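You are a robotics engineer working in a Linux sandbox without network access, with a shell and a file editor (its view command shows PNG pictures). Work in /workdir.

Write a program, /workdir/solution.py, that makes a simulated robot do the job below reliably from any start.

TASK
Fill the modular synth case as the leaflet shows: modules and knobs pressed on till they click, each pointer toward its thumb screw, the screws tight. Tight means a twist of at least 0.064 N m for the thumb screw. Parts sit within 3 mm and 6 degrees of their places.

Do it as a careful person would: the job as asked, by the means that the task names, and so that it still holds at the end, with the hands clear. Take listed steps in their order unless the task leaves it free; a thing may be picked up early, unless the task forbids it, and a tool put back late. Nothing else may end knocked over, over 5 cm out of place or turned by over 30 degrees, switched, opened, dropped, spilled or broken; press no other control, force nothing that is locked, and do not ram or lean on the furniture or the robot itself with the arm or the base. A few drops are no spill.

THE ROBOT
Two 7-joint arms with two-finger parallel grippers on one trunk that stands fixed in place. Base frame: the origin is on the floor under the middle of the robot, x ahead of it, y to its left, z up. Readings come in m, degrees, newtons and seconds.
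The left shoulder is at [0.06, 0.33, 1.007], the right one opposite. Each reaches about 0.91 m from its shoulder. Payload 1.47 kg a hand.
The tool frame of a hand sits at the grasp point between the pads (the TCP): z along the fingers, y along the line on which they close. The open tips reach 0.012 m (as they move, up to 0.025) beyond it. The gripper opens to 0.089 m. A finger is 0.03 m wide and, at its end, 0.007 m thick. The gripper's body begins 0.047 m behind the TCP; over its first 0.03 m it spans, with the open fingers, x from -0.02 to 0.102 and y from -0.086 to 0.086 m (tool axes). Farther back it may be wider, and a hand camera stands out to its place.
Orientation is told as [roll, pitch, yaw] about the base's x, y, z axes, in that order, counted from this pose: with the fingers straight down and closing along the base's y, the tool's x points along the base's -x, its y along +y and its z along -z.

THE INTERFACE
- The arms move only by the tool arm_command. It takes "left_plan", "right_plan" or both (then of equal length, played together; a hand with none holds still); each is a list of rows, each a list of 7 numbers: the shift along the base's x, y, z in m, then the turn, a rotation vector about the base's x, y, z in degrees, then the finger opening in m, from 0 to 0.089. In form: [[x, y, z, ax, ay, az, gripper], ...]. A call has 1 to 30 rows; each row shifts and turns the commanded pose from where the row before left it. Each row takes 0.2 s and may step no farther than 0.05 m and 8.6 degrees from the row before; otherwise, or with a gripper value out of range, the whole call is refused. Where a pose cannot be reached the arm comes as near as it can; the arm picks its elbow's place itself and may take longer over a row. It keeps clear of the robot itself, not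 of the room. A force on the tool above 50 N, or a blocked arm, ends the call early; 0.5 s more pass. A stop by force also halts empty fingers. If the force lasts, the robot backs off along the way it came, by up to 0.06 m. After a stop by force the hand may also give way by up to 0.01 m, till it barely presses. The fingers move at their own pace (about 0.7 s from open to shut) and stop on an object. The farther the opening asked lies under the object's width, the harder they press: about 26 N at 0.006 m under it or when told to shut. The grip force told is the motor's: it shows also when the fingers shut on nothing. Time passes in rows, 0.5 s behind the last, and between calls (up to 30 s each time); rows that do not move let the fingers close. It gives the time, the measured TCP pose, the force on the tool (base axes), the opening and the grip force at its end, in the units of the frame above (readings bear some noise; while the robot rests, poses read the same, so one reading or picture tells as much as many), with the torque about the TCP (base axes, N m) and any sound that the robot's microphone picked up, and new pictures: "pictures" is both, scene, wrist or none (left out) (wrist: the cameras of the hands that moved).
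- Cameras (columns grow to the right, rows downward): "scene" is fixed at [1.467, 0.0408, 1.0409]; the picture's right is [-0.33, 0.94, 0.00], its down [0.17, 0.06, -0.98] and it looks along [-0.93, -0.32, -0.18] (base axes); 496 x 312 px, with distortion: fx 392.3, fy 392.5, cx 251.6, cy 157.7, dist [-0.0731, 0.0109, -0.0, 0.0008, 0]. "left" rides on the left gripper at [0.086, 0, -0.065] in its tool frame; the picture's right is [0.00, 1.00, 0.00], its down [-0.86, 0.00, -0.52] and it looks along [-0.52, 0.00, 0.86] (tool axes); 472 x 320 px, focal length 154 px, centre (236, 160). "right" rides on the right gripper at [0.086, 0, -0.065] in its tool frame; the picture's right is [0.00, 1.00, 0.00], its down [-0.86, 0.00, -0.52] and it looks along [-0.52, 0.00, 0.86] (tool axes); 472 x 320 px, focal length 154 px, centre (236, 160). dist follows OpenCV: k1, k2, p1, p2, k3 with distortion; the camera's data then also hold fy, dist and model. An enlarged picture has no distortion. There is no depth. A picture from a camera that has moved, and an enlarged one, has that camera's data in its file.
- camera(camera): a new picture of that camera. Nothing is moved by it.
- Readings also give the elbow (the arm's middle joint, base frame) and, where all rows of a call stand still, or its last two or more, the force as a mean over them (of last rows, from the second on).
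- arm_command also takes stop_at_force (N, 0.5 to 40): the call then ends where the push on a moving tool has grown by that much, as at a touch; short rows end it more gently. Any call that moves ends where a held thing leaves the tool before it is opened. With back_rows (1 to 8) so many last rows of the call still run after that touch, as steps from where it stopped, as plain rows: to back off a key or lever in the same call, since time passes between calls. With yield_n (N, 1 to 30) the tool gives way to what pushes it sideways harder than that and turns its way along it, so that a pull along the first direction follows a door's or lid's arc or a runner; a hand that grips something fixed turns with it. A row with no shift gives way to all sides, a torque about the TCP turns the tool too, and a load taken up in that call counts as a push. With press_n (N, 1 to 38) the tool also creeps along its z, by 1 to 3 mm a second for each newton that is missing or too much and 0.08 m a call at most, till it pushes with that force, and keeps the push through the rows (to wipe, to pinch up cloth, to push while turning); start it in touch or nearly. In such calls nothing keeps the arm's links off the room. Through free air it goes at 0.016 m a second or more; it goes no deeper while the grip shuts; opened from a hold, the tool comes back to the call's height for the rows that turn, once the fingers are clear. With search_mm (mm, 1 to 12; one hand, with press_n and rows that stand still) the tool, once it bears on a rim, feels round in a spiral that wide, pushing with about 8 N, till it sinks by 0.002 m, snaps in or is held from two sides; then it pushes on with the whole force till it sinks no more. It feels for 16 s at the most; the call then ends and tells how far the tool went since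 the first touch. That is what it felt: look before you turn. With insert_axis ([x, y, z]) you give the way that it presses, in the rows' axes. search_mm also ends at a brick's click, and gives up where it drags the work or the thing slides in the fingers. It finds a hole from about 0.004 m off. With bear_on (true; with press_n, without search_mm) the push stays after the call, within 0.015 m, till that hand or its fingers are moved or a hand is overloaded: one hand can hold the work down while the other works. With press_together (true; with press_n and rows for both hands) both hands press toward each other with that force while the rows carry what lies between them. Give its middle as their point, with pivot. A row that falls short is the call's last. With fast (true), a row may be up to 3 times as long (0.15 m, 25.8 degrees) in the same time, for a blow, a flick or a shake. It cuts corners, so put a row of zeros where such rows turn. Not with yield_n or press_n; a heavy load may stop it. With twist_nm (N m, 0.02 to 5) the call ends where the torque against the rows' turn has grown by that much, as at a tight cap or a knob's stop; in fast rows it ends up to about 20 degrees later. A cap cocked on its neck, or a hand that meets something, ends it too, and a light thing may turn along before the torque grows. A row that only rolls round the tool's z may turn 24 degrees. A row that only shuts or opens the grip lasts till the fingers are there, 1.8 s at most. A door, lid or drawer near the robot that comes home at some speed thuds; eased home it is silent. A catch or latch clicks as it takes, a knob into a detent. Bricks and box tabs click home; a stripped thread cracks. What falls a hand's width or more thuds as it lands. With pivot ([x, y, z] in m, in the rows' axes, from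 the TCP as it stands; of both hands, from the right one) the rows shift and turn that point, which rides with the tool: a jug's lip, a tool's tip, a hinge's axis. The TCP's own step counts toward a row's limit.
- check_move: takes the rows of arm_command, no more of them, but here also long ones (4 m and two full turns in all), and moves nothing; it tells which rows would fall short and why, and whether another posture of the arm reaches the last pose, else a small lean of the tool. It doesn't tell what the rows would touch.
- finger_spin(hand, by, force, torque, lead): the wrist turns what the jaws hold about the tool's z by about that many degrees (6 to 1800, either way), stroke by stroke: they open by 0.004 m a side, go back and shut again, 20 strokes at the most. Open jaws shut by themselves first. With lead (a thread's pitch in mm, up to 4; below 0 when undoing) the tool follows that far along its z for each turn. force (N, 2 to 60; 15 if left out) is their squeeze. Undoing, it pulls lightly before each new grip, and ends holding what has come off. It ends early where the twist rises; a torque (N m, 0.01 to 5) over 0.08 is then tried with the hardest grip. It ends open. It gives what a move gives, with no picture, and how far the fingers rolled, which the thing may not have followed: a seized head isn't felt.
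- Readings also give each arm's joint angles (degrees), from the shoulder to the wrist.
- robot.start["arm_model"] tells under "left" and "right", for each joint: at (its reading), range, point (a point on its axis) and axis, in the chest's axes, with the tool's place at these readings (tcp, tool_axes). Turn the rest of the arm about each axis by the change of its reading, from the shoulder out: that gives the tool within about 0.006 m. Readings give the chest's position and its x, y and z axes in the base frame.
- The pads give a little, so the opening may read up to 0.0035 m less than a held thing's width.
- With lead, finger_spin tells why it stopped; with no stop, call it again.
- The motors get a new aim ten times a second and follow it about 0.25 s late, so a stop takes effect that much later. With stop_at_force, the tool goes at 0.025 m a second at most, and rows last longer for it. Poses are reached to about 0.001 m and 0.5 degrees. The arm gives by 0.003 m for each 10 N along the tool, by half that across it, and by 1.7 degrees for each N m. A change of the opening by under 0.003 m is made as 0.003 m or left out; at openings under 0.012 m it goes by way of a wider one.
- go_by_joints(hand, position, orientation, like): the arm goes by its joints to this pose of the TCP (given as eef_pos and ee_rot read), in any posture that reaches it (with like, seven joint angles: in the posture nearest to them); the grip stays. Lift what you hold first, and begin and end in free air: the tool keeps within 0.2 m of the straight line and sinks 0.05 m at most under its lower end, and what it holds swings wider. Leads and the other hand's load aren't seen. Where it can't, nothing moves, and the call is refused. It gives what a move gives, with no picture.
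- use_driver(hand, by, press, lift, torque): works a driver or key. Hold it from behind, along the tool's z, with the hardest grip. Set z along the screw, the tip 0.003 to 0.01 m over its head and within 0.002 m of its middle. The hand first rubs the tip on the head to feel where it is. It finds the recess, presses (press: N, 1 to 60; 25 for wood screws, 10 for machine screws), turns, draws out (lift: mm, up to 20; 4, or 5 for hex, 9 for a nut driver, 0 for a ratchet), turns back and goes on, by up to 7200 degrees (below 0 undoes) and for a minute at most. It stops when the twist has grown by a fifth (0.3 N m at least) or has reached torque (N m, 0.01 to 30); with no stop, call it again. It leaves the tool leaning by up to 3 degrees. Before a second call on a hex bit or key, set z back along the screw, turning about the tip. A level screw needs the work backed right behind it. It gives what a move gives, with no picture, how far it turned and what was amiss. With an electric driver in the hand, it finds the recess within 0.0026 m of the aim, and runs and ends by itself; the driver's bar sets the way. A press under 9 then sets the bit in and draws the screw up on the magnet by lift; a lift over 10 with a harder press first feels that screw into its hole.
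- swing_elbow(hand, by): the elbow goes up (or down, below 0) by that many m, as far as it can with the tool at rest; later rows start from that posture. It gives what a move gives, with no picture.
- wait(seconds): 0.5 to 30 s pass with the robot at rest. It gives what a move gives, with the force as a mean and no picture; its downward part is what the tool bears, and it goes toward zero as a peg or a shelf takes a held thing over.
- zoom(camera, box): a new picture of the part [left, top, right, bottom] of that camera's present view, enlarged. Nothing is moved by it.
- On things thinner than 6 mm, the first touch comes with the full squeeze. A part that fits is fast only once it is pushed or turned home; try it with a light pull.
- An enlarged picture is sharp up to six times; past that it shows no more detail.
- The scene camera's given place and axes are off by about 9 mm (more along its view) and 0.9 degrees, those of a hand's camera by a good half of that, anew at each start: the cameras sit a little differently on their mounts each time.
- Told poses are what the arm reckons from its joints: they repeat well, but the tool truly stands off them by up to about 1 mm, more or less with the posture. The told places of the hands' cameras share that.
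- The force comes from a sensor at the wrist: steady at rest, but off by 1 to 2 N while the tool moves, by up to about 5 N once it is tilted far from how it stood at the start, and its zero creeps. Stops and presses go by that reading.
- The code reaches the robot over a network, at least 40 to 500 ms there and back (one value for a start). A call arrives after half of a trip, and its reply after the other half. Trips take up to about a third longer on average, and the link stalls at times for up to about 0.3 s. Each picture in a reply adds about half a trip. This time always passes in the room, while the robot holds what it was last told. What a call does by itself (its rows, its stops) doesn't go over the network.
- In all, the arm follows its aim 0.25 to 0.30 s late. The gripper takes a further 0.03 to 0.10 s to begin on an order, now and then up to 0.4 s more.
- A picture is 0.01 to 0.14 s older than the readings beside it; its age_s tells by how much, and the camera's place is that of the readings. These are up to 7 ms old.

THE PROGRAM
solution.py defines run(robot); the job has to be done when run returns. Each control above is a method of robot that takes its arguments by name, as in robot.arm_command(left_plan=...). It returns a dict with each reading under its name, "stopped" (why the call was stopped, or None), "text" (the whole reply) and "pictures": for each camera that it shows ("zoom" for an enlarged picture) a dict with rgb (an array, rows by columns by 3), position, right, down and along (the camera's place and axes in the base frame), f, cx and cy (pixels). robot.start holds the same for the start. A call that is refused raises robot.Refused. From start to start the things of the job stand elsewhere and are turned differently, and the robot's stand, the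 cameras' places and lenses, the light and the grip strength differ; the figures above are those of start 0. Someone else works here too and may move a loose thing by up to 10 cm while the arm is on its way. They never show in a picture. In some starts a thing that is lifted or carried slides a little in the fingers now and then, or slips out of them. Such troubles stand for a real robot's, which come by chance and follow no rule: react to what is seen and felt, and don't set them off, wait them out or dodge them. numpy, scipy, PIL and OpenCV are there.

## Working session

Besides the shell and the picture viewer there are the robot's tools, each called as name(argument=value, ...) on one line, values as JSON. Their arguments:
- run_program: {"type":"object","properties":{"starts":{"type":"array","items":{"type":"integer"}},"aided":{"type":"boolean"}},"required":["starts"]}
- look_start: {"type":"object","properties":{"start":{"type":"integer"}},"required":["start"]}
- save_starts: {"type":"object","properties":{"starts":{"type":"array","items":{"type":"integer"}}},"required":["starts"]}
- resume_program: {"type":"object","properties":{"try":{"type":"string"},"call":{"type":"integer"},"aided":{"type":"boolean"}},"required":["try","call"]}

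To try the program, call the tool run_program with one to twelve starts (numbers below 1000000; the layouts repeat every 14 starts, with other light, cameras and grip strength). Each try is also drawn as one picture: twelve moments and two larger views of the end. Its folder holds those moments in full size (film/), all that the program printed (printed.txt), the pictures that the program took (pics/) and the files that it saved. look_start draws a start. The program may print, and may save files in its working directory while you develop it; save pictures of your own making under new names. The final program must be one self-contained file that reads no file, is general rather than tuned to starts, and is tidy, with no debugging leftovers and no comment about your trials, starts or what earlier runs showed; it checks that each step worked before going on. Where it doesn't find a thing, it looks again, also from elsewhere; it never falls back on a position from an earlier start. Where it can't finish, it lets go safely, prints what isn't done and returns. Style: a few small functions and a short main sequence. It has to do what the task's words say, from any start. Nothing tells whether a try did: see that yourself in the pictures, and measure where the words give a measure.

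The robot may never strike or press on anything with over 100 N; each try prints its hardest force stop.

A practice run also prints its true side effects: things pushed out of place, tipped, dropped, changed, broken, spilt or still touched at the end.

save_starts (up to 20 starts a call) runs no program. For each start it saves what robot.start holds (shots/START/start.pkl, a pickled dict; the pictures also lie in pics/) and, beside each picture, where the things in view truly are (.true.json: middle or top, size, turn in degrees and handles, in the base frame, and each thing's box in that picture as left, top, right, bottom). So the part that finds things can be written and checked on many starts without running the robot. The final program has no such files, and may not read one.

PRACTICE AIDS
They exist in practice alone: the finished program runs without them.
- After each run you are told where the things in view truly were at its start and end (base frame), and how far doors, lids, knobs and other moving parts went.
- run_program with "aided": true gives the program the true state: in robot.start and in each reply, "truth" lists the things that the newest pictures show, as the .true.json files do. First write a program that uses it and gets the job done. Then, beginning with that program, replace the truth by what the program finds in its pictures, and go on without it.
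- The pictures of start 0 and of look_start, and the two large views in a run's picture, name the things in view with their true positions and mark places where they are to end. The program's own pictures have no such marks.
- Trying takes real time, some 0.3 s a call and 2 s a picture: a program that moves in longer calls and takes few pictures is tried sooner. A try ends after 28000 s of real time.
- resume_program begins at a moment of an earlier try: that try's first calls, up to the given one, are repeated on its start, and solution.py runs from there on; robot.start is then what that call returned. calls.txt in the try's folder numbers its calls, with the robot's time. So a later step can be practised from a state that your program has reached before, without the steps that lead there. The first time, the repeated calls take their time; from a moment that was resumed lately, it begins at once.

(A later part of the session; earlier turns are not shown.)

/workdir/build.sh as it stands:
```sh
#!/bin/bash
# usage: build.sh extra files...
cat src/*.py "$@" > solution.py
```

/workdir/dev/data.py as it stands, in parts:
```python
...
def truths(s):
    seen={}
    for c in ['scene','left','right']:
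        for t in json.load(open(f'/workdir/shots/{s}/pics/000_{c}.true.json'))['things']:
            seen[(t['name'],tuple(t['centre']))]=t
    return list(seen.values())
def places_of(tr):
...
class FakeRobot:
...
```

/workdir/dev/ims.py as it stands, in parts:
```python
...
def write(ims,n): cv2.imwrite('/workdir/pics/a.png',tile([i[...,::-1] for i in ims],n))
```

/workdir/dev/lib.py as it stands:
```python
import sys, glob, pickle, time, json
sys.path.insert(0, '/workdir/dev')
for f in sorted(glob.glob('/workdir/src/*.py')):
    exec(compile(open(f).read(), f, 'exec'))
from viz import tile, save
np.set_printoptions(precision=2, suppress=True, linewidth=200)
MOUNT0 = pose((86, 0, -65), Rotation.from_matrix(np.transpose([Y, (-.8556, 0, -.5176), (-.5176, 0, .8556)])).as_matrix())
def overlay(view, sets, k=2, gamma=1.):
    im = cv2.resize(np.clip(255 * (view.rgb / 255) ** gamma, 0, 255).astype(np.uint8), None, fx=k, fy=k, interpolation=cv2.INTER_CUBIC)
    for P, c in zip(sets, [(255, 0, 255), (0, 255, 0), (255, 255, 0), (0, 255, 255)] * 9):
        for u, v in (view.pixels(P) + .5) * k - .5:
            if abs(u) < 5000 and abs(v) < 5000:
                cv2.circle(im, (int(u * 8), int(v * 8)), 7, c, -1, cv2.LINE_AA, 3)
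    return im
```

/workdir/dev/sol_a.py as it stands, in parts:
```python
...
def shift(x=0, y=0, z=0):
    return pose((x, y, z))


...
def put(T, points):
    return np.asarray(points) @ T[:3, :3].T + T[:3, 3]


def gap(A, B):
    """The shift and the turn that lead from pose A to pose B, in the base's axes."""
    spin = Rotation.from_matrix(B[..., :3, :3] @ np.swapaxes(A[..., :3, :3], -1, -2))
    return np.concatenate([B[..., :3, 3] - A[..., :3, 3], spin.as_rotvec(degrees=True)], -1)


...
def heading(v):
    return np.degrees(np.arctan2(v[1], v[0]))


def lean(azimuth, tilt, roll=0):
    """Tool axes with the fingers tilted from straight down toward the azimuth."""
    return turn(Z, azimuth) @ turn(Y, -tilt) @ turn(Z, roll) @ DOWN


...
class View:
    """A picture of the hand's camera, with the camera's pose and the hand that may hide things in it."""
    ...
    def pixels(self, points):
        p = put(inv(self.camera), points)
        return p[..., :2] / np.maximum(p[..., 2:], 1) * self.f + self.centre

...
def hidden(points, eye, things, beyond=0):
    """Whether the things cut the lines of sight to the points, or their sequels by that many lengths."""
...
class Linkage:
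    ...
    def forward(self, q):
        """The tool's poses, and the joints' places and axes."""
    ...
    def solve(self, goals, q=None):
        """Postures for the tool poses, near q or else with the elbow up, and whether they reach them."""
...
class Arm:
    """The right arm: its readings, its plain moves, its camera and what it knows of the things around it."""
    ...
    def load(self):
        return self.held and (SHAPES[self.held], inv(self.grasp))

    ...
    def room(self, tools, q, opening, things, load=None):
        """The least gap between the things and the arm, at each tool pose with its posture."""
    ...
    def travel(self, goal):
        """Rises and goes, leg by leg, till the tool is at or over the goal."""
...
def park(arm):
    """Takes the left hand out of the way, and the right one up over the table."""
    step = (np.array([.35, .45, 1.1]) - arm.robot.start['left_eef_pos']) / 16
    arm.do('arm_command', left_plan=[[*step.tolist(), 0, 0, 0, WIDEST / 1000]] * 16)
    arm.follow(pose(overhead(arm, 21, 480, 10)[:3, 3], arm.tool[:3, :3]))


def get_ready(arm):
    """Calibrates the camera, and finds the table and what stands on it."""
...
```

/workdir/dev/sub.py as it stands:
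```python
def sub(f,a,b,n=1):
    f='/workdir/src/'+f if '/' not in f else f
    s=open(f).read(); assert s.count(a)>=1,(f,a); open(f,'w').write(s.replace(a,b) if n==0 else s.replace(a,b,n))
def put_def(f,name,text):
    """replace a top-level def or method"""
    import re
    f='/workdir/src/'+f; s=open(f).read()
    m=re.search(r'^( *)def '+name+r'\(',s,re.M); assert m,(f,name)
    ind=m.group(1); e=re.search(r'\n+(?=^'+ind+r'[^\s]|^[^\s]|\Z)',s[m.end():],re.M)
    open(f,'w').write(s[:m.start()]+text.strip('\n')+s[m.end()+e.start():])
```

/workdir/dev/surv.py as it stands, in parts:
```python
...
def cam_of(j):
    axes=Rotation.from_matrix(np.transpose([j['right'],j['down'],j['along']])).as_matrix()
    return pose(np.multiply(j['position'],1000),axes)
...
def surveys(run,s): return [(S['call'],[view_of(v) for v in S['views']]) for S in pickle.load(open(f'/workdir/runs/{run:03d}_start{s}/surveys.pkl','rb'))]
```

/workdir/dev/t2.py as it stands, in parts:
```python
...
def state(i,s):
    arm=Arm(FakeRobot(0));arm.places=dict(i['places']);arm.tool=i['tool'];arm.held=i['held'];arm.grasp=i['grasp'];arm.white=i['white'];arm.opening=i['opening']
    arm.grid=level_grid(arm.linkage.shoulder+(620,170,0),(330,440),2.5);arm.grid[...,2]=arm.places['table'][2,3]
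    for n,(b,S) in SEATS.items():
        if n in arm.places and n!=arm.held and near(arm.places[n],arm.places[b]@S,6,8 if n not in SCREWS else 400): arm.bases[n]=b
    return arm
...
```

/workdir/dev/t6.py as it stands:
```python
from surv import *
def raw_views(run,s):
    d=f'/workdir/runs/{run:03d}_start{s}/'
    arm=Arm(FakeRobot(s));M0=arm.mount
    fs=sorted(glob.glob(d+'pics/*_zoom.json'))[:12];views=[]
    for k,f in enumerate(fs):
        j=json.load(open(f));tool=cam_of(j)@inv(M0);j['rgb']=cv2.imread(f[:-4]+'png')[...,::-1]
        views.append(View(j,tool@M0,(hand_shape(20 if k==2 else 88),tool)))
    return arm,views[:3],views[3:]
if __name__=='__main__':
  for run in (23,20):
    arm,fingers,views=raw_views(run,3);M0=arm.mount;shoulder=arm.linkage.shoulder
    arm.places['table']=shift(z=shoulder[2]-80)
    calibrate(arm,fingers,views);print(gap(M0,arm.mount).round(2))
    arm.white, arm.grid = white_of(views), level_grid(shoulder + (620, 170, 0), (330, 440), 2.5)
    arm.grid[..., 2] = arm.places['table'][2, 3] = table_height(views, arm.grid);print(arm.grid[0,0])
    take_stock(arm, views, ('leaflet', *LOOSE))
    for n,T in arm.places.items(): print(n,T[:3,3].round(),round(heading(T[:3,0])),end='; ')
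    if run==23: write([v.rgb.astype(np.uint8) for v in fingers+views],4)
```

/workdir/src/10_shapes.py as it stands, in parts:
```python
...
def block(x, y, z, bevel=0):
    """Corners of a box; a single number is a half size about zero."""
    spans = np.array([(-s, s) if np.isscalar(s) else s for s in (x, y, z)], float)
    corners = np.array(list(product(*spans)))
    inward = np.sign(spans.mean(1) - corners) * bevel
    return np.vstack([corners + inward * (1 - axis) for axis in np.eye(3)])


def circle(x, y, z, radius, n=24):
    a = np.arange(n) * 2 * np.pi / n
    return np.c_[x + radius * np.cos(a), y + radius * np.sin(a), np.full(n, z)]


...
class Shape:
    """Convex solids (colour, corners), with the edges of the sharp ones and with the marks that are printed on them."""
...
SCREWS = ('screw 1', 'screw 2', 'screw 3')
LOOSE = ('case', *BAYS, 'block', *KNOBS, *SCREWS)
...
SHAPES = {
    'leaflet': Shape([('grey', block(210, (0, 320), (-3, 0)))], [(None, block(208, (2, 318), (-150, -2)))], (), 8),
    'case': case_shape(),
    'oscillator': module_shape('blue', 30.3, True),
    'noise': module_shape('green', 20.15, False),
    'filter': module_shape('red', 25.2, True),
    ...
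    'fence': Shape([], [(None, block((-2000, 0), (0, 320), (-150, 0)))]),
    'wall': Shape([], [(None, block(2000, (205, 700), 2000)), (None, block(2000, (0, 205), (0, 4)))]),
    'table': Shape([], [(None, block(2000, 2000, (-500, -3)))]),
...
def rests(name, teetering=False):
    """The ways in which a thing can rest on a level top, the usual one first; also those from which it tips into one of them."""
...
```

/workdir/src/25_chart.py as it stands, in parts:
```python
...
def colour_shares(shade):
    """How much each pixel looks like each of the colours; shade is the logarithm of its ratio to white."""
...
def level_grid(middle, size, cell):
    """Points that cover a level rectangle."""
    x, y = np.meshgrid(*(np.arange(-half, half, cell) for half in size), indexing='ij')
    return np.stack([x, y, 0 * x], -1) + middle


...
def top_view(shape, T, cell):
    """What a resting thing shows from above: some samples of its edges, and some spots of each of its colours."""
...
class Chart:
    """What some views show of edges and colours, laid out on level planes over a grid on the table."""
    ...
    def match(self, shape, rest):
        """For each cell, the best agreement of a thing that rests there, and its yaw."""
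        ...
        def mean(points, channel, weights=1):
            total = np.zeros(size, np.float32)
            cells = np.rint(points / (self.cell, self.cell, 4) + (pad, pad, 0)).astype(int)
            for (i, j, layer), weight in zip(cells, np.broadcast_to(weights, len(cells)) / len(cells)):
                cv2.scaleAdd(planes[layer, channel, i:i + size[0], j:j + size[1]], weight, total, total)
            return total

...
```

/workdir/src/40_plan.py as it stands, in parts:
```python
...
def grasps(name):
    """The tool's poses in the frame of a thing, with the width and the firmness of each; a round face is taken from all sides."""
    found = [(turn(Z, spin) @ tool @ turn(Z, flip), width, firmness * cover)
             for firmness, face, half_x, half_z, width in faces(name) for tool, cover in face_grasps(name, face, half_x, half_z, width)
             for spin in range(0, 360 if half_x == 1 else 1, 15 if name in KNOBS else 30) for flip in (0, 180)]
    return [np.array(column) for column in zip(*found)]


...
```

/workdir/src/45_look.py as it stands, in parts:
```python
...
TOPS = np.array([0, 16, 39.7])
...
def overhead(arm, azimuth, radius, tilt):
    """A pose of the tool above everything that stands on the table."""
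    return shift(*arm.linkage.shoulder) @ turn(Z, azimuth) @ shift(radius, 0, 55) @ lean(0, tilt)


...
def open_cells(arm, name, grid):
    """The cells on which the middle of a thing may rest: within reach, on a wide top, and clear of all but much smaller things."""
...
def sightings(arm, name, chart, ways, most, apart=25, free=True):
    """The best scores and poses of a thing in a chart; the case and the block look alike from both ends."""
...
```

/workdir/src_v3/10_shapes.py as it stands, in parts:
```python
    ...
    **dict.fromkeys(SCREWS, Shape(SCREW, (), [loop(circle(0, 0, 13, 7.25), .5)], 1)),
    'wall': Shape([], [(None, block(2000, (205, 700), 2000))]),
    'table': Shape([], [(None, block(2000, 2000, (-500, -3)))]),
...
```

View /workdir/pics/a.png

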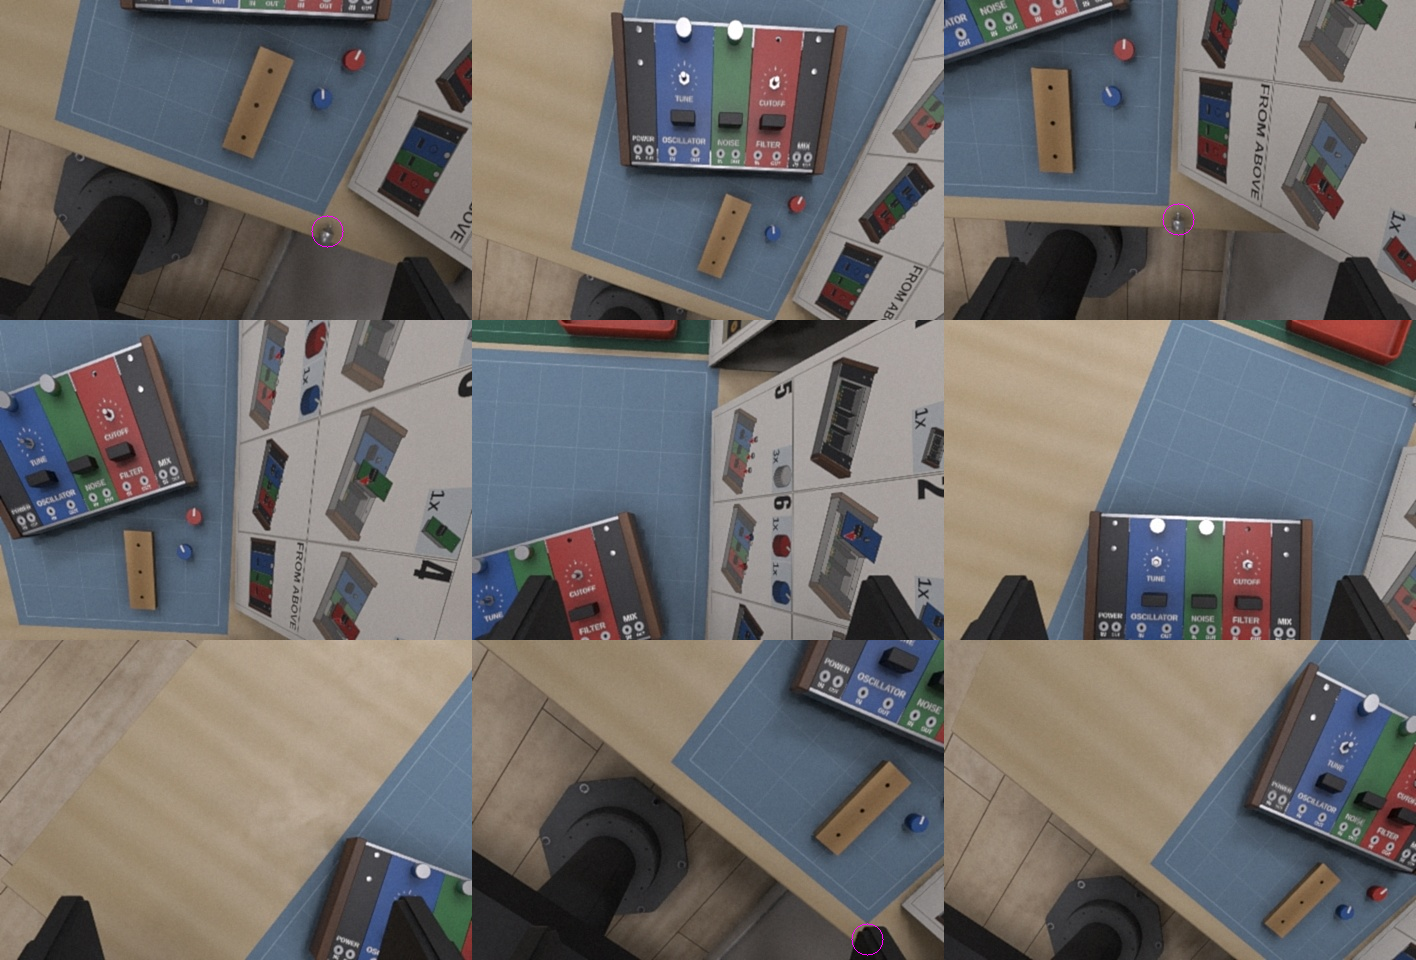

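```bash
cd /workdir/dev && cat > t19.py <<'E'
from t2 import *
np.set_printoptions(precision=1,suppress=True,linewidth=200)
S=surveys(27,32);I=ims(27,32);i=I[max(I)];arm=state(i,32);name='screw 3'
for call,views in S[-3::2]:
  found=[]
  for top in TOPS:
    f=sightings(arm,name,Chart(views,arm.grid+top*Z,arm.white),rests(name),8);found+=f
    print(top,[(round(float(s),2),T[:2,3].round().tolist()) for s,T in f])
E
python t19.py; cat /tmp/t9_0.txt /tmp/t9_1.txt
```

```text
0.0 [(0.09, [961.0, -280.0]), (0.08, [440.0, 13.0]), (0.07, [350.0, 83.0]), (0.07, [590.0, -160.0]), (0.07, [617.0, -237.0]), (0.06, [355.0, -265.0]), (0.06, [442.0, -282.0]), (0.06, [637.0, 15.0])]
16.0 []
39.7 [(0.17, [585.0, -55.0]), (0.14, [640.0, -217.0]), (0.12, [747.0, -185.0]), (0.1, [607.0, -132.0]), (0.1, [690.0, -20.0]), (0.07, [615.0, -157.0]), (0.07, [592.0, -90.0]), (0.07, [722.0, -192.0])]
0.0 [(0.09, [959.0, -281.0]), (0.09, [440.0, 13.0]), (0.07, [590.0, -160.0]), (0.07, [350.0, 83.0]), (0.06, [395.0, 233.0]), (0.06, [617.0, -240.0]), (0.06, [440.0, -232.0]), (0.05, [442.0, -282.0])]
16.0 []
39.7 [(0.18, [582.0, -55.0]), (0.14, [640.0, -217.0]), (0.1, [747.0, -185.0]), (0.09, [612.0, -147.0]), (0.09, [690.0, -20.0]), (0.08, [600.0, -112.0]), (0.08, [722.0, -192.0]), (0.07, [665.0, -20.0])]
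23 0 743 727 728.7 {'red knob': 7} 53
Traceback (most recent call last):
  File "/workdir/dev/t9.py", line 8, in <module>
    arm,fingers,views=raw_views(run,s);shoulder=arm.linkage.shoulder;arm.places['table']=shift(z=shoulder[2]-80)
                      ~~~~~~~~~^^^^^^^
  File "/workdir/dev/t6.py", line 4, in raw_views
    arm=Arm(FakeRobot(s));M0=arm.mount
            ~~~~~~~~~^^^
  File "/workdir/dev/data.py", line 50, in __init__
    def __init__(s,n): s.start=pickle.load(open(f'/workdir/shots/{n}/start.pkl','rb'))
                                           ~~~~^^^^^^^^^^^^^^^^^^^^^^^^^^^^^^^^^^^^^^
FileNotFoundError: [Errno 2] No such file or directory: '/workdir/shots/37/start.pkl'
```

```bash
cd /workdir/dev && cat > t19.py <<'E'
from t2 import *
np.set_printoptions(precision=2,suppress=True,linewidth=200)
S=surveys(27,32);I=ims(27,32);i=I[max(I)];arm=state(i,32);name='screw 3'
call,views=S[-1]
g=level_grid(np.r_[416,-309,arm.grid[0,0,2]],(30,30),2.5)
print(open_cells(arm,name,g).mean())
ch=Chart(views,g,arm.white)
for r in rests(name):
    sc,y=ch.match(SHAPES[name],r);print(sc.max(),g[np.unravel_index(sc.argmax(),sc.shape)])
    e,sp=top_view(SHAPES[name],r,2.5);print({k:len(v) for k,v in sp.items()})
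out=[]
for k in (0,2):
    v=views[k];u,w=v.pixels(np.r_[416,-309,737.]).astype(int);c=v.rgb[w-20:w+20,u-20:u+20]
    cs=colour_shares(np.log((v.rgb+8)/(arm.white+8)))[w-20:w+20,u-20:u+20]
    out+=[cv2.resize(a.astype(np.uint8),(400,400),interpolation=cv2.INTER_NEAREST) for a in (c,np.stack([cs[...,5]]*3,-1)*255,np.stack([cs[...,4]]*3,-1)*255)]
write(out,3)
E
python t19.py; head -9 t9.py
```

```text
0.041666666666666664
0.16643625497817993 [ 411.   -311.5   729.23]
{'grey': 24}
0.36034470796585083 [ 411.   -306.5   729.23]
{'grey': 24}
from t6 import *
import re
part=int(sys.argv[1]);seen=set()
for d in sorted(glob.glob('/workdir/runs/0*_start*'))[::-1]:
    run,s=map(int,re.findall(r'\d+',d))
    if not os.path.exists(f"/workdir/shots/{s}") or run<15 or run in(18,21,22) or s in seen or s%2!=part: continue
    seen.add(s);t=time.time()
    arm,fingers,views=raw_views(run,s);shoulder=arm.linkage.shoulder;arm.places['table']=shift(z=shoulder[2]-80)
    calibrate(arm,fingers,views)
```

View /workdir/pics/a.png

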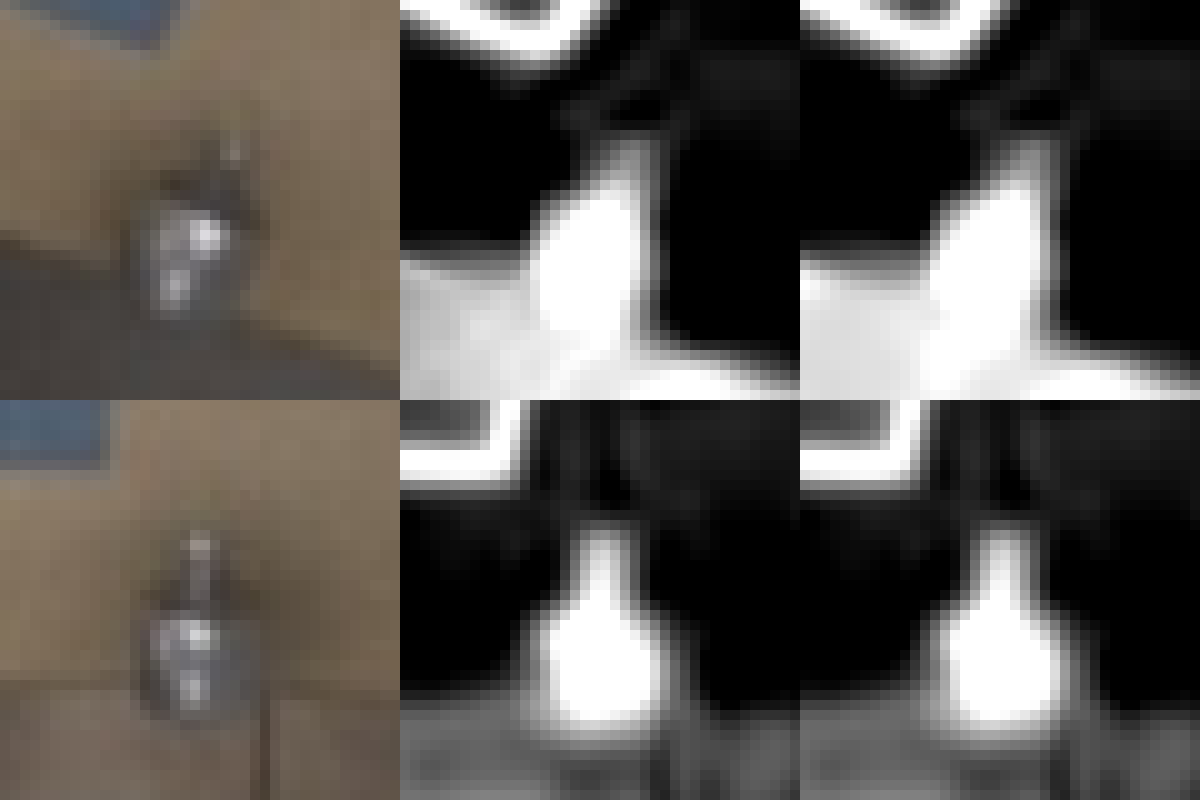

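```bash
cd /workdir/dev && pkill -f t9.py; cat > t19.py <<'E'
from t2 import *
np.set_printoptions(precision=1,suppress=True,linewidth=200)
I=ims(27,32);i=I[max(I)];arm=state(i,32);name='screw 3'
P=np.array([[411,-308,arm.grid[0,0,2]+3]])
for n,T in arm.places.items(): print(n,T[:3,3],round(heading(T[:,0])),hidden(P,1e5*Z,[(SHAPES[n],T)]),hidden(P-7*Z,1e5*Z,[(SHAPES[n],T)]))
E
python t19.py; (python t9.py 0 > /tmp/t9_0.txt 2>&1; python t9.py 1 > /tmp/t9_1.txt 2>&1) &
```

```text
table [  0.    0.  729.2] 0 [False] [ True]
leaflet [ 692.4 -287.4  730. ] 180 [False] [False]
wall [ 692.4 -287.4  730. ] 180 [ True] [ True]
fence [ 692.4 -287.4  730. ] 180 [False] [False]
case [ 666.3 -117.2  728.7] -71 [False] [False]
oscillator [650.4 -73.5 736.6] -71 [False] [False]
noise [ 667.6 -122.5  736.8] -71 [False] [False]
filter [ 682.9 -165.3  736.7] -71 [False] [False]
block [ 524.6 -172.4  728.7] 180 [False] [False]
blue knob [ 557.4 -232.4  730. ] -90 [False] [False]
red knob [ 602.4 -244.9  730. ] -77 [False] [False]
screw 1 [704.4 -55.8 768.4] -71 [False] [False]
screw 2 [ 721.  -103.6  768.6] -70 [False] [False]
screw 3 [689.9 -19.9 781.9] 51 [False] [False]
```

```bash
cd /workdir && pkill -f t9.py; pkill -f t9.py; python - <<'E'
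import sys;sys.path.insert(0,'dev')
from sub import *
sub('10_shapes.py',"""Shape([], [(None, block(2000, (205, 700), 2000)), (None, block(2000, (0, 205), (0, 4)))])""","""Shape([], [(None, block(2000, (205, 700), 2000))])""")
E
./build.sh; cd dev; cat t6.py | head -14; sed -n 1,12p data.py; cat > t9.py <<'E'
from t6 import *
import re
part=int(sys.argv[1]);seen=set()
G=get_ready.__globals__
for d in sorted(glob.glob('/workdir/runs/0*_start*'))[::-1]:
    run,s=map(int,re.findall(r'\d+',d))
    if not os.path.exists(f"/workdir/shots/{s}") or run<15 or run in(18,21,22) or s in seen or s%2!=part: continue
    seen.add(s);t=time.time()
    arm,fingers,views=raw_views(run,s)
    G['finger_views']=lambda arm:fingers;G['survey']=lambda arm:views
    get_ready(arm)
    P=places_of(truths(s))
    err={n:min(norm(gap(arm.places[n]@shift(*SHAPES[n].middle),P[m]@shift(*SHAPES[n].middle))[:2]) for m in (SCREWS if n in SCREWS else [n]) if m in P) for n in (*LOOSE,'leaflet') if n in arm.places and n in P}
    print(run,s,round(arm.grid[0,0,2],1),{n:round(e) for n,e in err.items() if e>6},round(time.time()-t),flush=True)
E
(python t9.py 0 > /tmp/t9_0.txt 2>&1 & python t9.py 1 > /tmp/t9_1.txt 2>&1 &) ; sleep 1; sed -n 140,160p ../runs/027_start32/trace.txt | grep -v " fit " | cut -c1-420
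```

```text
from surv import *
def raw_views(run,s):
    d=f'/workdir/runs/{run:03d}_start{s}/'
    arm=Arm(FakeRobot(s));M0=arm.mount
    fs=sorted(glob.glob(d+'pics/*_zoom.json'))[:12];views=[]
    for k,f in enumerate(fs):
        j=json.load(open(f));tool=cam_of(j)@inv(M0);j['rgb']=cv2.imread(f[:-4]+'png')[...,::-1]
        views.append(View(j,tool@M0,(hand_shape(20 if k==2 else 88),tool)))
    return arm,views[:3],views[3:]
if __name__=='__main__':
  for run in (23,20):
    arm,fingers,views=raw_views(run,3);M0=arm.mount;shoulder=arm.linkage.shoulder
    arm.places['table']=shift(z=shoulder[2]-80)
    calibrate(arm,fingers,views);print(gap(M0,arm.mount).round(2))
from lib import *
def truths(s):
    seen={}
    for c in ['scene','left','right']:
        for t in json.load(open(f'/workdir/shots/{s}/pics/000_{c}.true.json'))['things']:
            seen[(t['name'],tuple(t['centre']))]=t
    return list(seen.values())
def places_of(tr):
    P={'table':shift(z=730)};k=0
    for t in tr:
        c=np.array(t['centre'])*1000;n=t['name'];yaw=t['yaw']
        if 'leaflet' in n:
[129 t258] plan noise w12 c0.45 t60@90 > t25@92 case [ 681.4 -124.9  800.5] True 0.6s
[132 t266]   * arm_command {} | stop: stopped in row 6 : the arm was blocked (forearm on something outside) | heard: None F [1.5, -0.5, 1.2] T [-0.09, 0.16, 0.13] p [0.5551, -0.1131, 0.8491] w 0.0213 q [-19.1, 27.9, 29.4, 114.6, 49.6, 51.7, -110.0] {'the right forearm leant on something, up to 55 N': '', 'hardest press of base, trunk or arm so far': '55 N', 'stops so far': 1}
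[132 t266] !! TROUBLE a move was stopped in row 6 (right hand): the arm was blocked (forearm on something outside); the commanded pose is now the measured one
[132 t266] recover q [ -19.   28.   29.  115.   50.   52. -110.]
[133 t267] let_go q [ -19.   28.   30.  115.   50.   52. -110.]
[134 t269]   * arm_command {'yield_n': 2} | stop:  | heard: None F [1.2, -0.5, 1.3] T [-0.09, 0.14, 0.09] p [0.5549, -0.113, 0.8489] w 0.0213 q [-19.2, 27.9, 29.5, 114.6, 49.5, 51.6, -109.9] {'hardest press of base, trunk or arm so far': '55 N', 'stops so far': 1}
[136 t271] snap_on noise q [ -20.   25.   30.  114.   49.   54. -108.]
[136 t271] locate case q [ -20.   25.   30.  114.   49.   54. -108.]
```

```bash
cd /workdir/dev && cat > t20.py <<'E'
from t2 import *
np.set_printoptions(precision=1,suppress=True,linewidth=200)
I=ims(27,32);i=I[121];arm=state(i,32)
q=np.array([[-19.1, 27.9, 29.4, 114.6, 49.6, 51.7, -110.0]]);T,J,A=arm.linkage.forward(q)
L=[(SHAPES['leaflet'],arm.places['leaflet'])]
print(arm.places['leaflet'][:3,3],T[0,:3,3],'room actual',arm.room(T,q,21,L))
print(J[0]);print(put(inv(arm.places['leaflet']),J[0]))
q2,ok=arm.linkage.solve(T);print(q2,arm.room(T,q2,21,L));print(put(inv(arm.places['leaflet']),arm.linkage.forward(q2)[1][0]))
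E
python t20.py; grep -l "leant\|blocked" ../runs/0[12]*/trace.txt | tr '\n' ' '; grep -h "blocked" ../runs/0[12]*/trace.txt | grep -v TROUBLE | cut -c1-330
```

```text
[ 692.4 -287.4  730. ] [ 554.6 -112.7  849.2] room actual [77.3]
[[  59.6 -329.9 1007. ]
 [  59.6 -329.9 1007. ]
 [ 189.2 -374.8 1265.9]
 [ 235.8 -363.6 1244.5]
 [ 509.2 -279.9 1040.7]
 [ 509.2 -279.9 1040.7]
 [ 566.6 -226.9  945.5]]
[[632.8 253.4 119.7]
 [632.8 253.4 119.7]
 [503.3 493.2 227.2]
 [456.6 469.2 224.5]
 [183.2 253.4 180. ]
 [183.2 253.4 180. ]
 [125.8 144.8 170.7]]
[[   3.2   25.1    4.1  113.4   59.9   59.5 -115.3]] [77.3]
[[632.8 253.4 119.7]
 [632.8 253.4 119.7]
 [508.7 469.5 273.8]
 [461.5 447.4 266.7]
 [179.4 254.7 185.8]
 [179.4 254.7 185.8]
 [125.8 144.8 170.7]]
../runs/017_start12/trace.txt ../runs/017_start13/trace.txt ../runs/019_start12/trace.txt ../runs/024_start16/trace.txt ../runs/027_start32/trace.txt [198 t365]   * arm_command {} | stop: stopped in row 19 : the arm was blocked (forearm on something outside) | heard: None F [0.5, 0.4, 0.1] T [-0.07, 0.06, -0.02] p [0.6536, -0.2455, 0.899] w 0.0248 q [157.9, -33.9, -138.1, 90.9, -32.1, 65.1, 61.3] {'the right forearm leant on something, up to 36 N': '', 'hardest press of base,
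[196 t374]   * arm_command {} | stop: stopped in row 17 : the arm was blocked | heard: None F [0.1, 0.7, 0.3] T [-0.1, 0.04, -0.03] p [0.4895, -0.2327, 0.9028] w 0.01 q [84.2, -34.8, -71.6, 144.3, -57.0, 38.7, 43.2] {'the right forearm leant on something, up to 14 N': '', 'stops so far': 1}
[201 t381]   * arm_command {} | stop: stopped in row 1 : the arm was blocked (forearm on something outside) | heard: None F [0.2, 0.9, 0.0] T [-0.12, 0.04, -0.05] p [0.4888, -0.2289, 0.9282] w 0.0188 q [79.8, -33.4, -64.4, 143.1, -51.1, 41.2, 39.2] {'the right forearm leant on something, up to 88 N': '', 'hardest press of base, 
[206 t388]   * arm_command {} | stop: stopped in row 4 : the arm was blocked (forearm on something outside) | heard: None F [0.3, 0.5, 0.2] T [-0.07, 0.06, -0.02] p [0.4778, -0.2245, 0.9623] w 0.0281 q [73.1, -35.4, -54.0, 143.0, -47.4, 45.7, 36.3] {'the right forearm leant on something, up to 71 N': '', 'hardest press of base, 
[645 t1276]   * arm_command {} | stop: stopped in row 24 : the arm was blocked (forearm on something outside) | heard: None F [0.3, -0.2, -0.2] T [0.06, 0.05, 0.0] p [0.3456, -0.4167, 0.8389] w 0.0696 q [14.3, -36.1, -41.9, 170.4, -44.1, 31.2, -30.2] {'the right forearm leant on something, up to 64 N': '', 'hardest press of base
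[132 t266]   * arm_command {} | stop: stopped in row 6 : the arm was blocked (forearm on something outside) | heard: None F [1.5, -0.5, 1.2] T [-0.09, 0.16, 0.13] p [0.5551, -0.1131, 0.8491] w 0.0213 q [-19.1, 27.9, 29.4, 114.6, 49.6, 51.7, -110.0] {'the right forearm leant on something, up to 55 N': '', 'hardest press of base, 
```

```bash
cd /workdir && ls runs/027_start32/film; sed -n 128,134p runs/027_start32/calls.txt | cut -c1-200; python - <<'E'
import cv2,glob,numpy as np
fs=sorted(glob.glob('runs/027_start32/film/*.png'));ims=[cv2.imread(f) for f in fs[:4]]
print(ims[0].shape)
cv2.imwrite('pics/a.png',np.vstack([np.hstack(ims[:2]),np.hstack(ims[2:])]))
E
```

```text
00_0s.png
01_75s.png
02_134s.png
03_221s.png
04_367s.png
05_582s.png
06_931s.png
07_1149s.png
08_1414s.png
09_1810s.png
10_2236s.png
11_2717s.png
128 257.6 s arm_command
129 257.7 s zoom
130 261.4 s arm_command
131 263.8 s arm_command
132 266.4 s arm_command
133 267.4 s arm_command
134 268.6 s arm_command
(400, 640, 3)
```

View /workdir/pics/a.png

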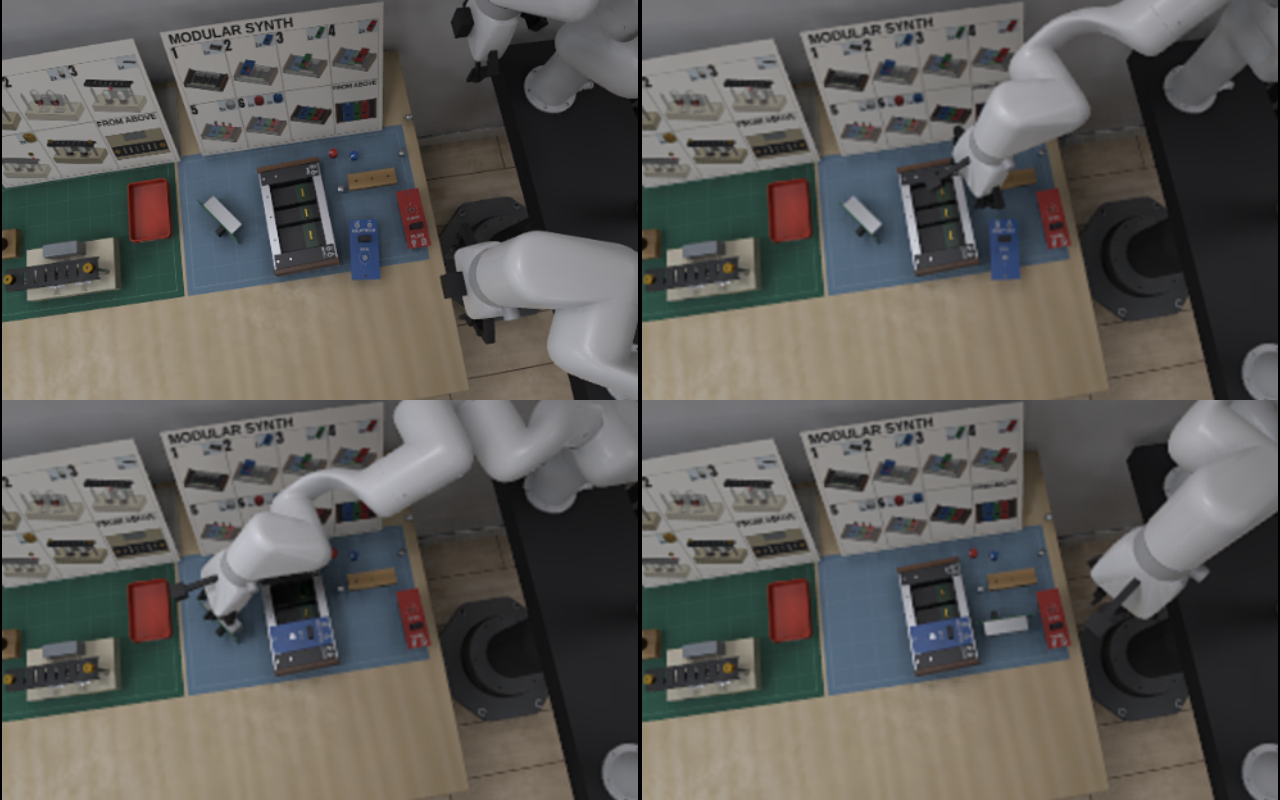

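```bash
cd /workdir/dev && cat > t20.py <<'E'
from t2 import *
np.set_printoptions(precision=1,suppress=True,linewidth=200)
I=ims(27,32);i=I[121];arm=state(i,32);arm.places['noise']=i['T']
np.set_printoptions(precision=2)
T,J,A=arm.linkage.forward(np.array([[10.,20,0,110,0,40,0]]));print(A[0])
np.set_printoptions(precision=1)
Lf=inv(arm.places['leaflet'])
tools,w,c=grasps('noise');W=arm.places['noise']@tools
k=np.where((w==12)&(abs(c-.45)<.01)&(abs(W[:,2,2]+.5)<.02)&(W[:,1,2]>.8))[0];print(k)
for g in k:
  for dz in (90,60,35,0):
    G=shift(z=dz)@W[g];q,ok=arm.linkage.solve(G[None]);T,J,A=arm.linkage.forward(q)
    print(dz,q,ok,arm.room(T,q,21,[(SHAPES['leaflet'],arm.places['leaflet'])]),'wrist',put(Lf,J[0,5]),'axis',Lf[:3,:3]@A[0,5])
E
python t20.py; cat /tmp/t9_0.txt /tmp/t9_1.txt
```

```text
[[ 0.    0.    1.  ]
 [-0.17  0.98  0.  ]
 [ 0.34  0.06  0.94]
 [-0.17  0.98 -0.  ]
 [ 0.75  0.13 -0.64]
 [-0.17  0.98  0.  ]
 [ 0.17  0.03 -0.98]]
[72 73]
90 [[  -0.6   29.6    4.9  111.2   70.6   63.3 -135.2]] [ True] [42.9] wrist [166.9 248.1 150.7] axis [-0.7  0.3  0.6]
60 [[  -1.    33.5    5.4  110.4   71.7   61.8 -138.3]] [ True] [26.2] wrist [164.  224.5 136.4] axis [-0.7  0.3  0.6]
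35 [[  -1.3   36.9    6.   109.5   72.4   60.7 -140.7]] [ True] [30.5] wrist [161.5 204.7 124.3] axis [-0.8  0.3  0.6]
0 [[  -1.7   41.9    6.7  107.6   73.3   59.2 -143.9]] [ True] [10.9] wrist [158.2 176.8 107.1] axis [-0.8  0.3  0.5]
90 [[ -0.6  29.6   4.9 111.2  70.6  63.3  44.8]] [ True] [42.9] wrist [166.8 248.2 150.8] axis [-0.7  0.3  0.6]
60 [[ -0.9  33.5   5.4 110.4  71.7  61.9  41.8]] [ True] [26.2] wrist [163.9 224.5 136.5] axis [-0.7  0.3  0.6]
35 [[ -1.2  36.9   5.9 109.4  72.4  60.7  39.3]] [ True] [25.6] wrist [161.4 204.7 124.4] axis [-0.8  0.3  0.6]
0 [[ -1.7  41.9   6.7 107.6  73.3  59.2  36.1]] [ True] [9.] wrist [158.1 176.8 107.2] axis [-0.8  0.3  0.5]
```

```bash
cd /workdir && cat > dev/probe.py <<'E'

def run(robot):
    import pickle
    arm = Arm(robot); park(arm); arm.places = {'table': shift(z=730)}
    out = []
    for P in (overhead(arm, 21, 480, 10), shift(560, -100, 1000) @ lean(90, 45), shift(560, -100, 1000) @ lean(-90, 30), shift(500, -100, 1000) @ lean(100, 60)):
        arm.travel(P)
        p = robot.zoom(camera='scene', box=[100, 0, 400, 190])['pictures']['zoom']
        out.append((arm.joints, arm.tool, p))
    pickle.dump(out, open('probe.pkl', 'wb'))
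E
./build.sh dev/probe.py; cat /tmp/t9_0.txt /tmp/t9_1.txt; grep -n "import" dev/lib.py
```

```text
1:import sys, glob, pickle, time, json
5:from viz import tile, save
```

run_program(starts=[4])

```text
start 4: the program ran to its end; ended at 55 s after 24 calls; force stops 0; side effects: none; picture: runs/028_start4/film.png
truly, at the start (base frame, m): modular synth case middle [0.701, -0.111, 0.752], turned -88.0 degrees; oscillator module middle [0.571, -0.017, 0.756], turned -7.0 degrees; noise module middle [0.87, -0.128, 0.75], turned -143.0 degrees; filter module middle [0.455, -0.067, 0.756], turned -179.0 degrees; thumb screw middle [0.416, -0.309, 0.738], turned 3.0 degrees; thumb screw middle [0.444, -0.227, 0.738], turned 63.0 degrees; thumb screw middle [0.594, -0.159, 0.738], turned -13.0 degrees; blue knob middle [0.555, -0.234, 0.738], turned -62.0 degrees; red knob middle [0.601, -0.246, 0.738], turned -94.0 degrees; screw block middle [0.525, -0.172, 0.738], turned 180.0 degrees; modular synth leaflet middle [0.69, -0.384, 0.863], turned 180.0 degrees
truly, at the end (base frame, m): modular synth case middle [0.701, -0.111, 0.752], turned -88.0 degrees; oscillator module middle [0.571, -0.017, 0.756], turned -7.0 degrees; noise module middle [0.87, -0.128, 0.75], turned -143.0 degrees; filter module middle [0.455, -0.067, 0.756], turned -179.0 degrees; thumb screw middle [0.416, -0.309, 0.738], turned 3.0 degrees; thumb screw middle [0.444, -0.227, 0.738], turned 63.0 degrees; thumb screw middle [0.594, -0.159, 0.738], turned -13.0 degrees; blue knob middle [0.555, -0.234, 0.738], turned -62.0 degrees; red knob middle [0.601, -0.246, 0.738], turned -94.0 degrees; screw block middle [0.525, -0.172, 0.738], turned 180.0 degrees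; modular synth leaflet middle [0.69, -0.384, 0.863], turned 180.0 degrees
```

```bash
cd /workdir/dev && cat > t21.py <<'E'
from t2 import *
D=pickle.load(open('/workdir/runs/028_start4/probe.pkl','rb'));arm=Arm(FakeRobot(4));out=[]
for q,tool,p in D:
    v=View(p,cam_of(p),None);im=cv2.resize(p['rgb'],None,fx=2,fy=2);T,J,A=arm.linkage.forward(q[None]);J,A=J[0],A[0];print(q)
    def ball(c,r,col):
        u=v.pixels(c)*2;d=put(inv(v.camera),c)[2];cv2.circle(im,tuple(u.astype(int)),int(2*r*v.f/d),col,1,cv2.LINE_AA)
    e=J[3]-75*A[3]
    for c in (e,(e+J[5])/2,J[5]): ball(c,52,(255,0,0))
    for c in (J[5]-65*A[5],J[5]-65*A[5]-100*A[4]): ball(c,45,(0,255,0))
    for c in J: ball(c,4,(0,0,255))
    out.append(im)
write(out,2)
E
python t21.py;cat /tmp/t9_0.txt /tmp/t9_1.txt; pgrep -f t9.py
```

```text
[ 12.5  -8.2   7.7 112.9   1.7  65.   -1.2]
[   7.5    8.7    1.9  110.4   50.7   63.6 -105.3]
[ 51.7  30.9 -23.6  74.  -13.7  92.8 120.8]
[   2.2    6.7    2.   118.2   61.7   77.4 -123.1]
23 5 743 731 730.8 {'screw 1': 8, 'screw 2': 6, 'screw 3': 7, 'leaflet': 7} 142
8459
8469
8470
```

View /workdir/pics/a.png

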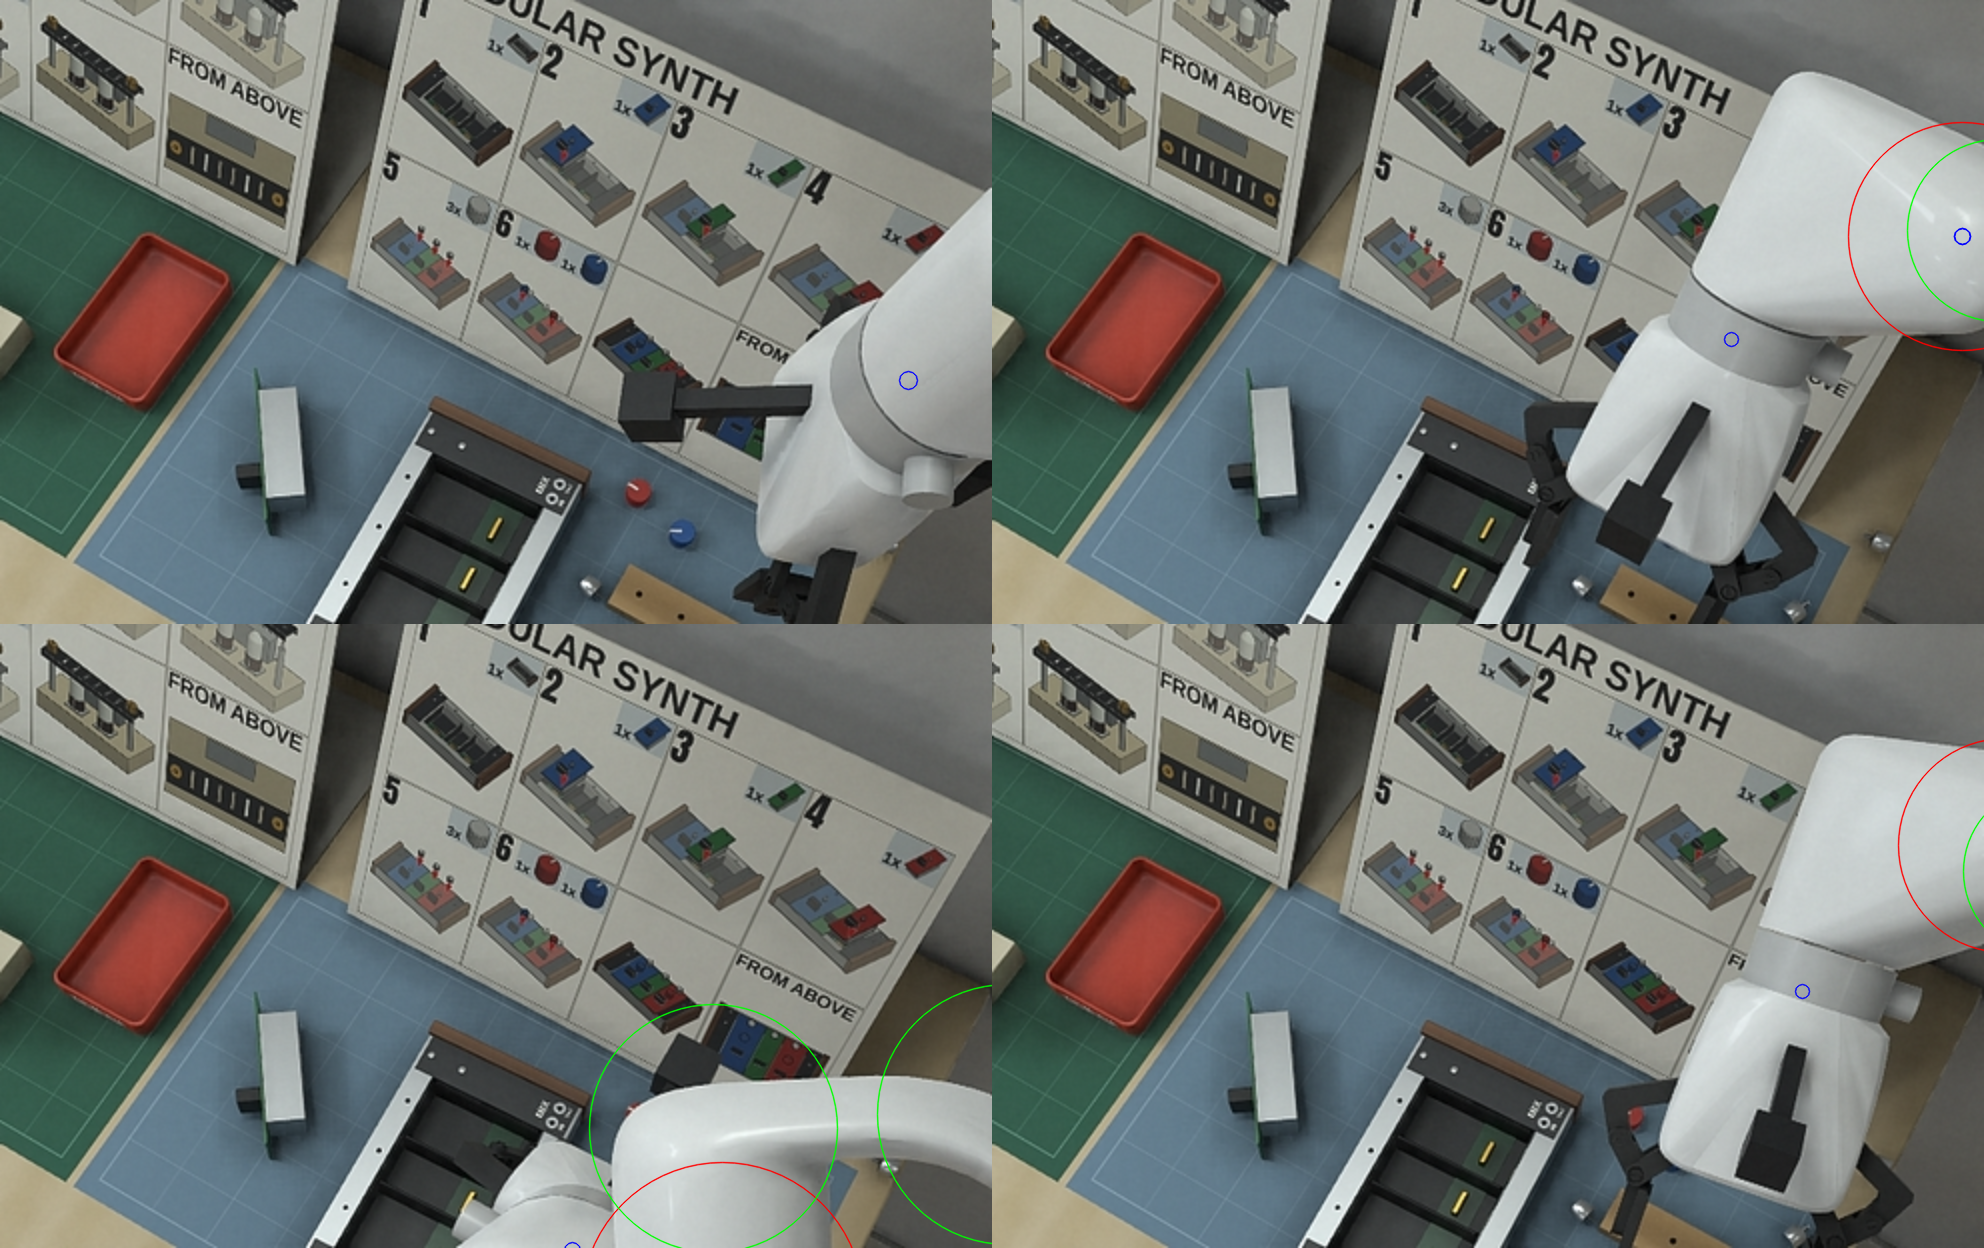

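```bash
cd /workdir/dev && cat > t21.py <<'E'
from t2 import *
D=pickle.load(open('/workdir/runs/028_start4/probe.pkl','rb'));arm=Arm(FakeRobot(4));out=[]
for q,tool,p in D:
    v=View(p,cam_of(p),None);im=cv2.resize(p['rgb'],None,fx=2,fy=2);T,J,A=arm.linkage.forward(q[None]);J,A=J[0],A[0]
    print(put(inv(tool),J[5:]).round(), (inv(tool)@v.camera)[:3,3].round())
    for z,col in ((-150,(0,0,255)),(-250,(255,0,0)),(-280,(0,200,0)),(-300,(255,0,255))):
        cv2.polylines(im,[(v.pixels(put(tool,circle(0,0,z,44)))*2).astype(np.int32)],True,col,1,cv2.LINE_AA)
    for b in (block((70, 110), 22, (-100, -60)), block((30, 95), 10, (-150, -90)),block((-60, -30), 18, (-119, -80))):
        cv2.polylines(im,[cv2.convexHull((v.pixels(put(tool,b))*2).astype(np.int32))],True,(255,128,0),1,cv2.LINE_AA)
    out.append(im)
write(out,2)
E
python t21.py
```

```text
[[ -76.   -2. -247.]
 [   0.    0. -150.]] [ 217. -248. -599.]
[[  21.  -73. -247.]
 [   0.   -0. -150.]] [ 635.  -42. -342.]
[[  39.   65. -247.]
 [   0.   -1. -150.]] [ 164.   41. -703.]
[[  42.  -64. -247.]
 [  -0.    0. -150.]] [ 699.   55. -171.]
```

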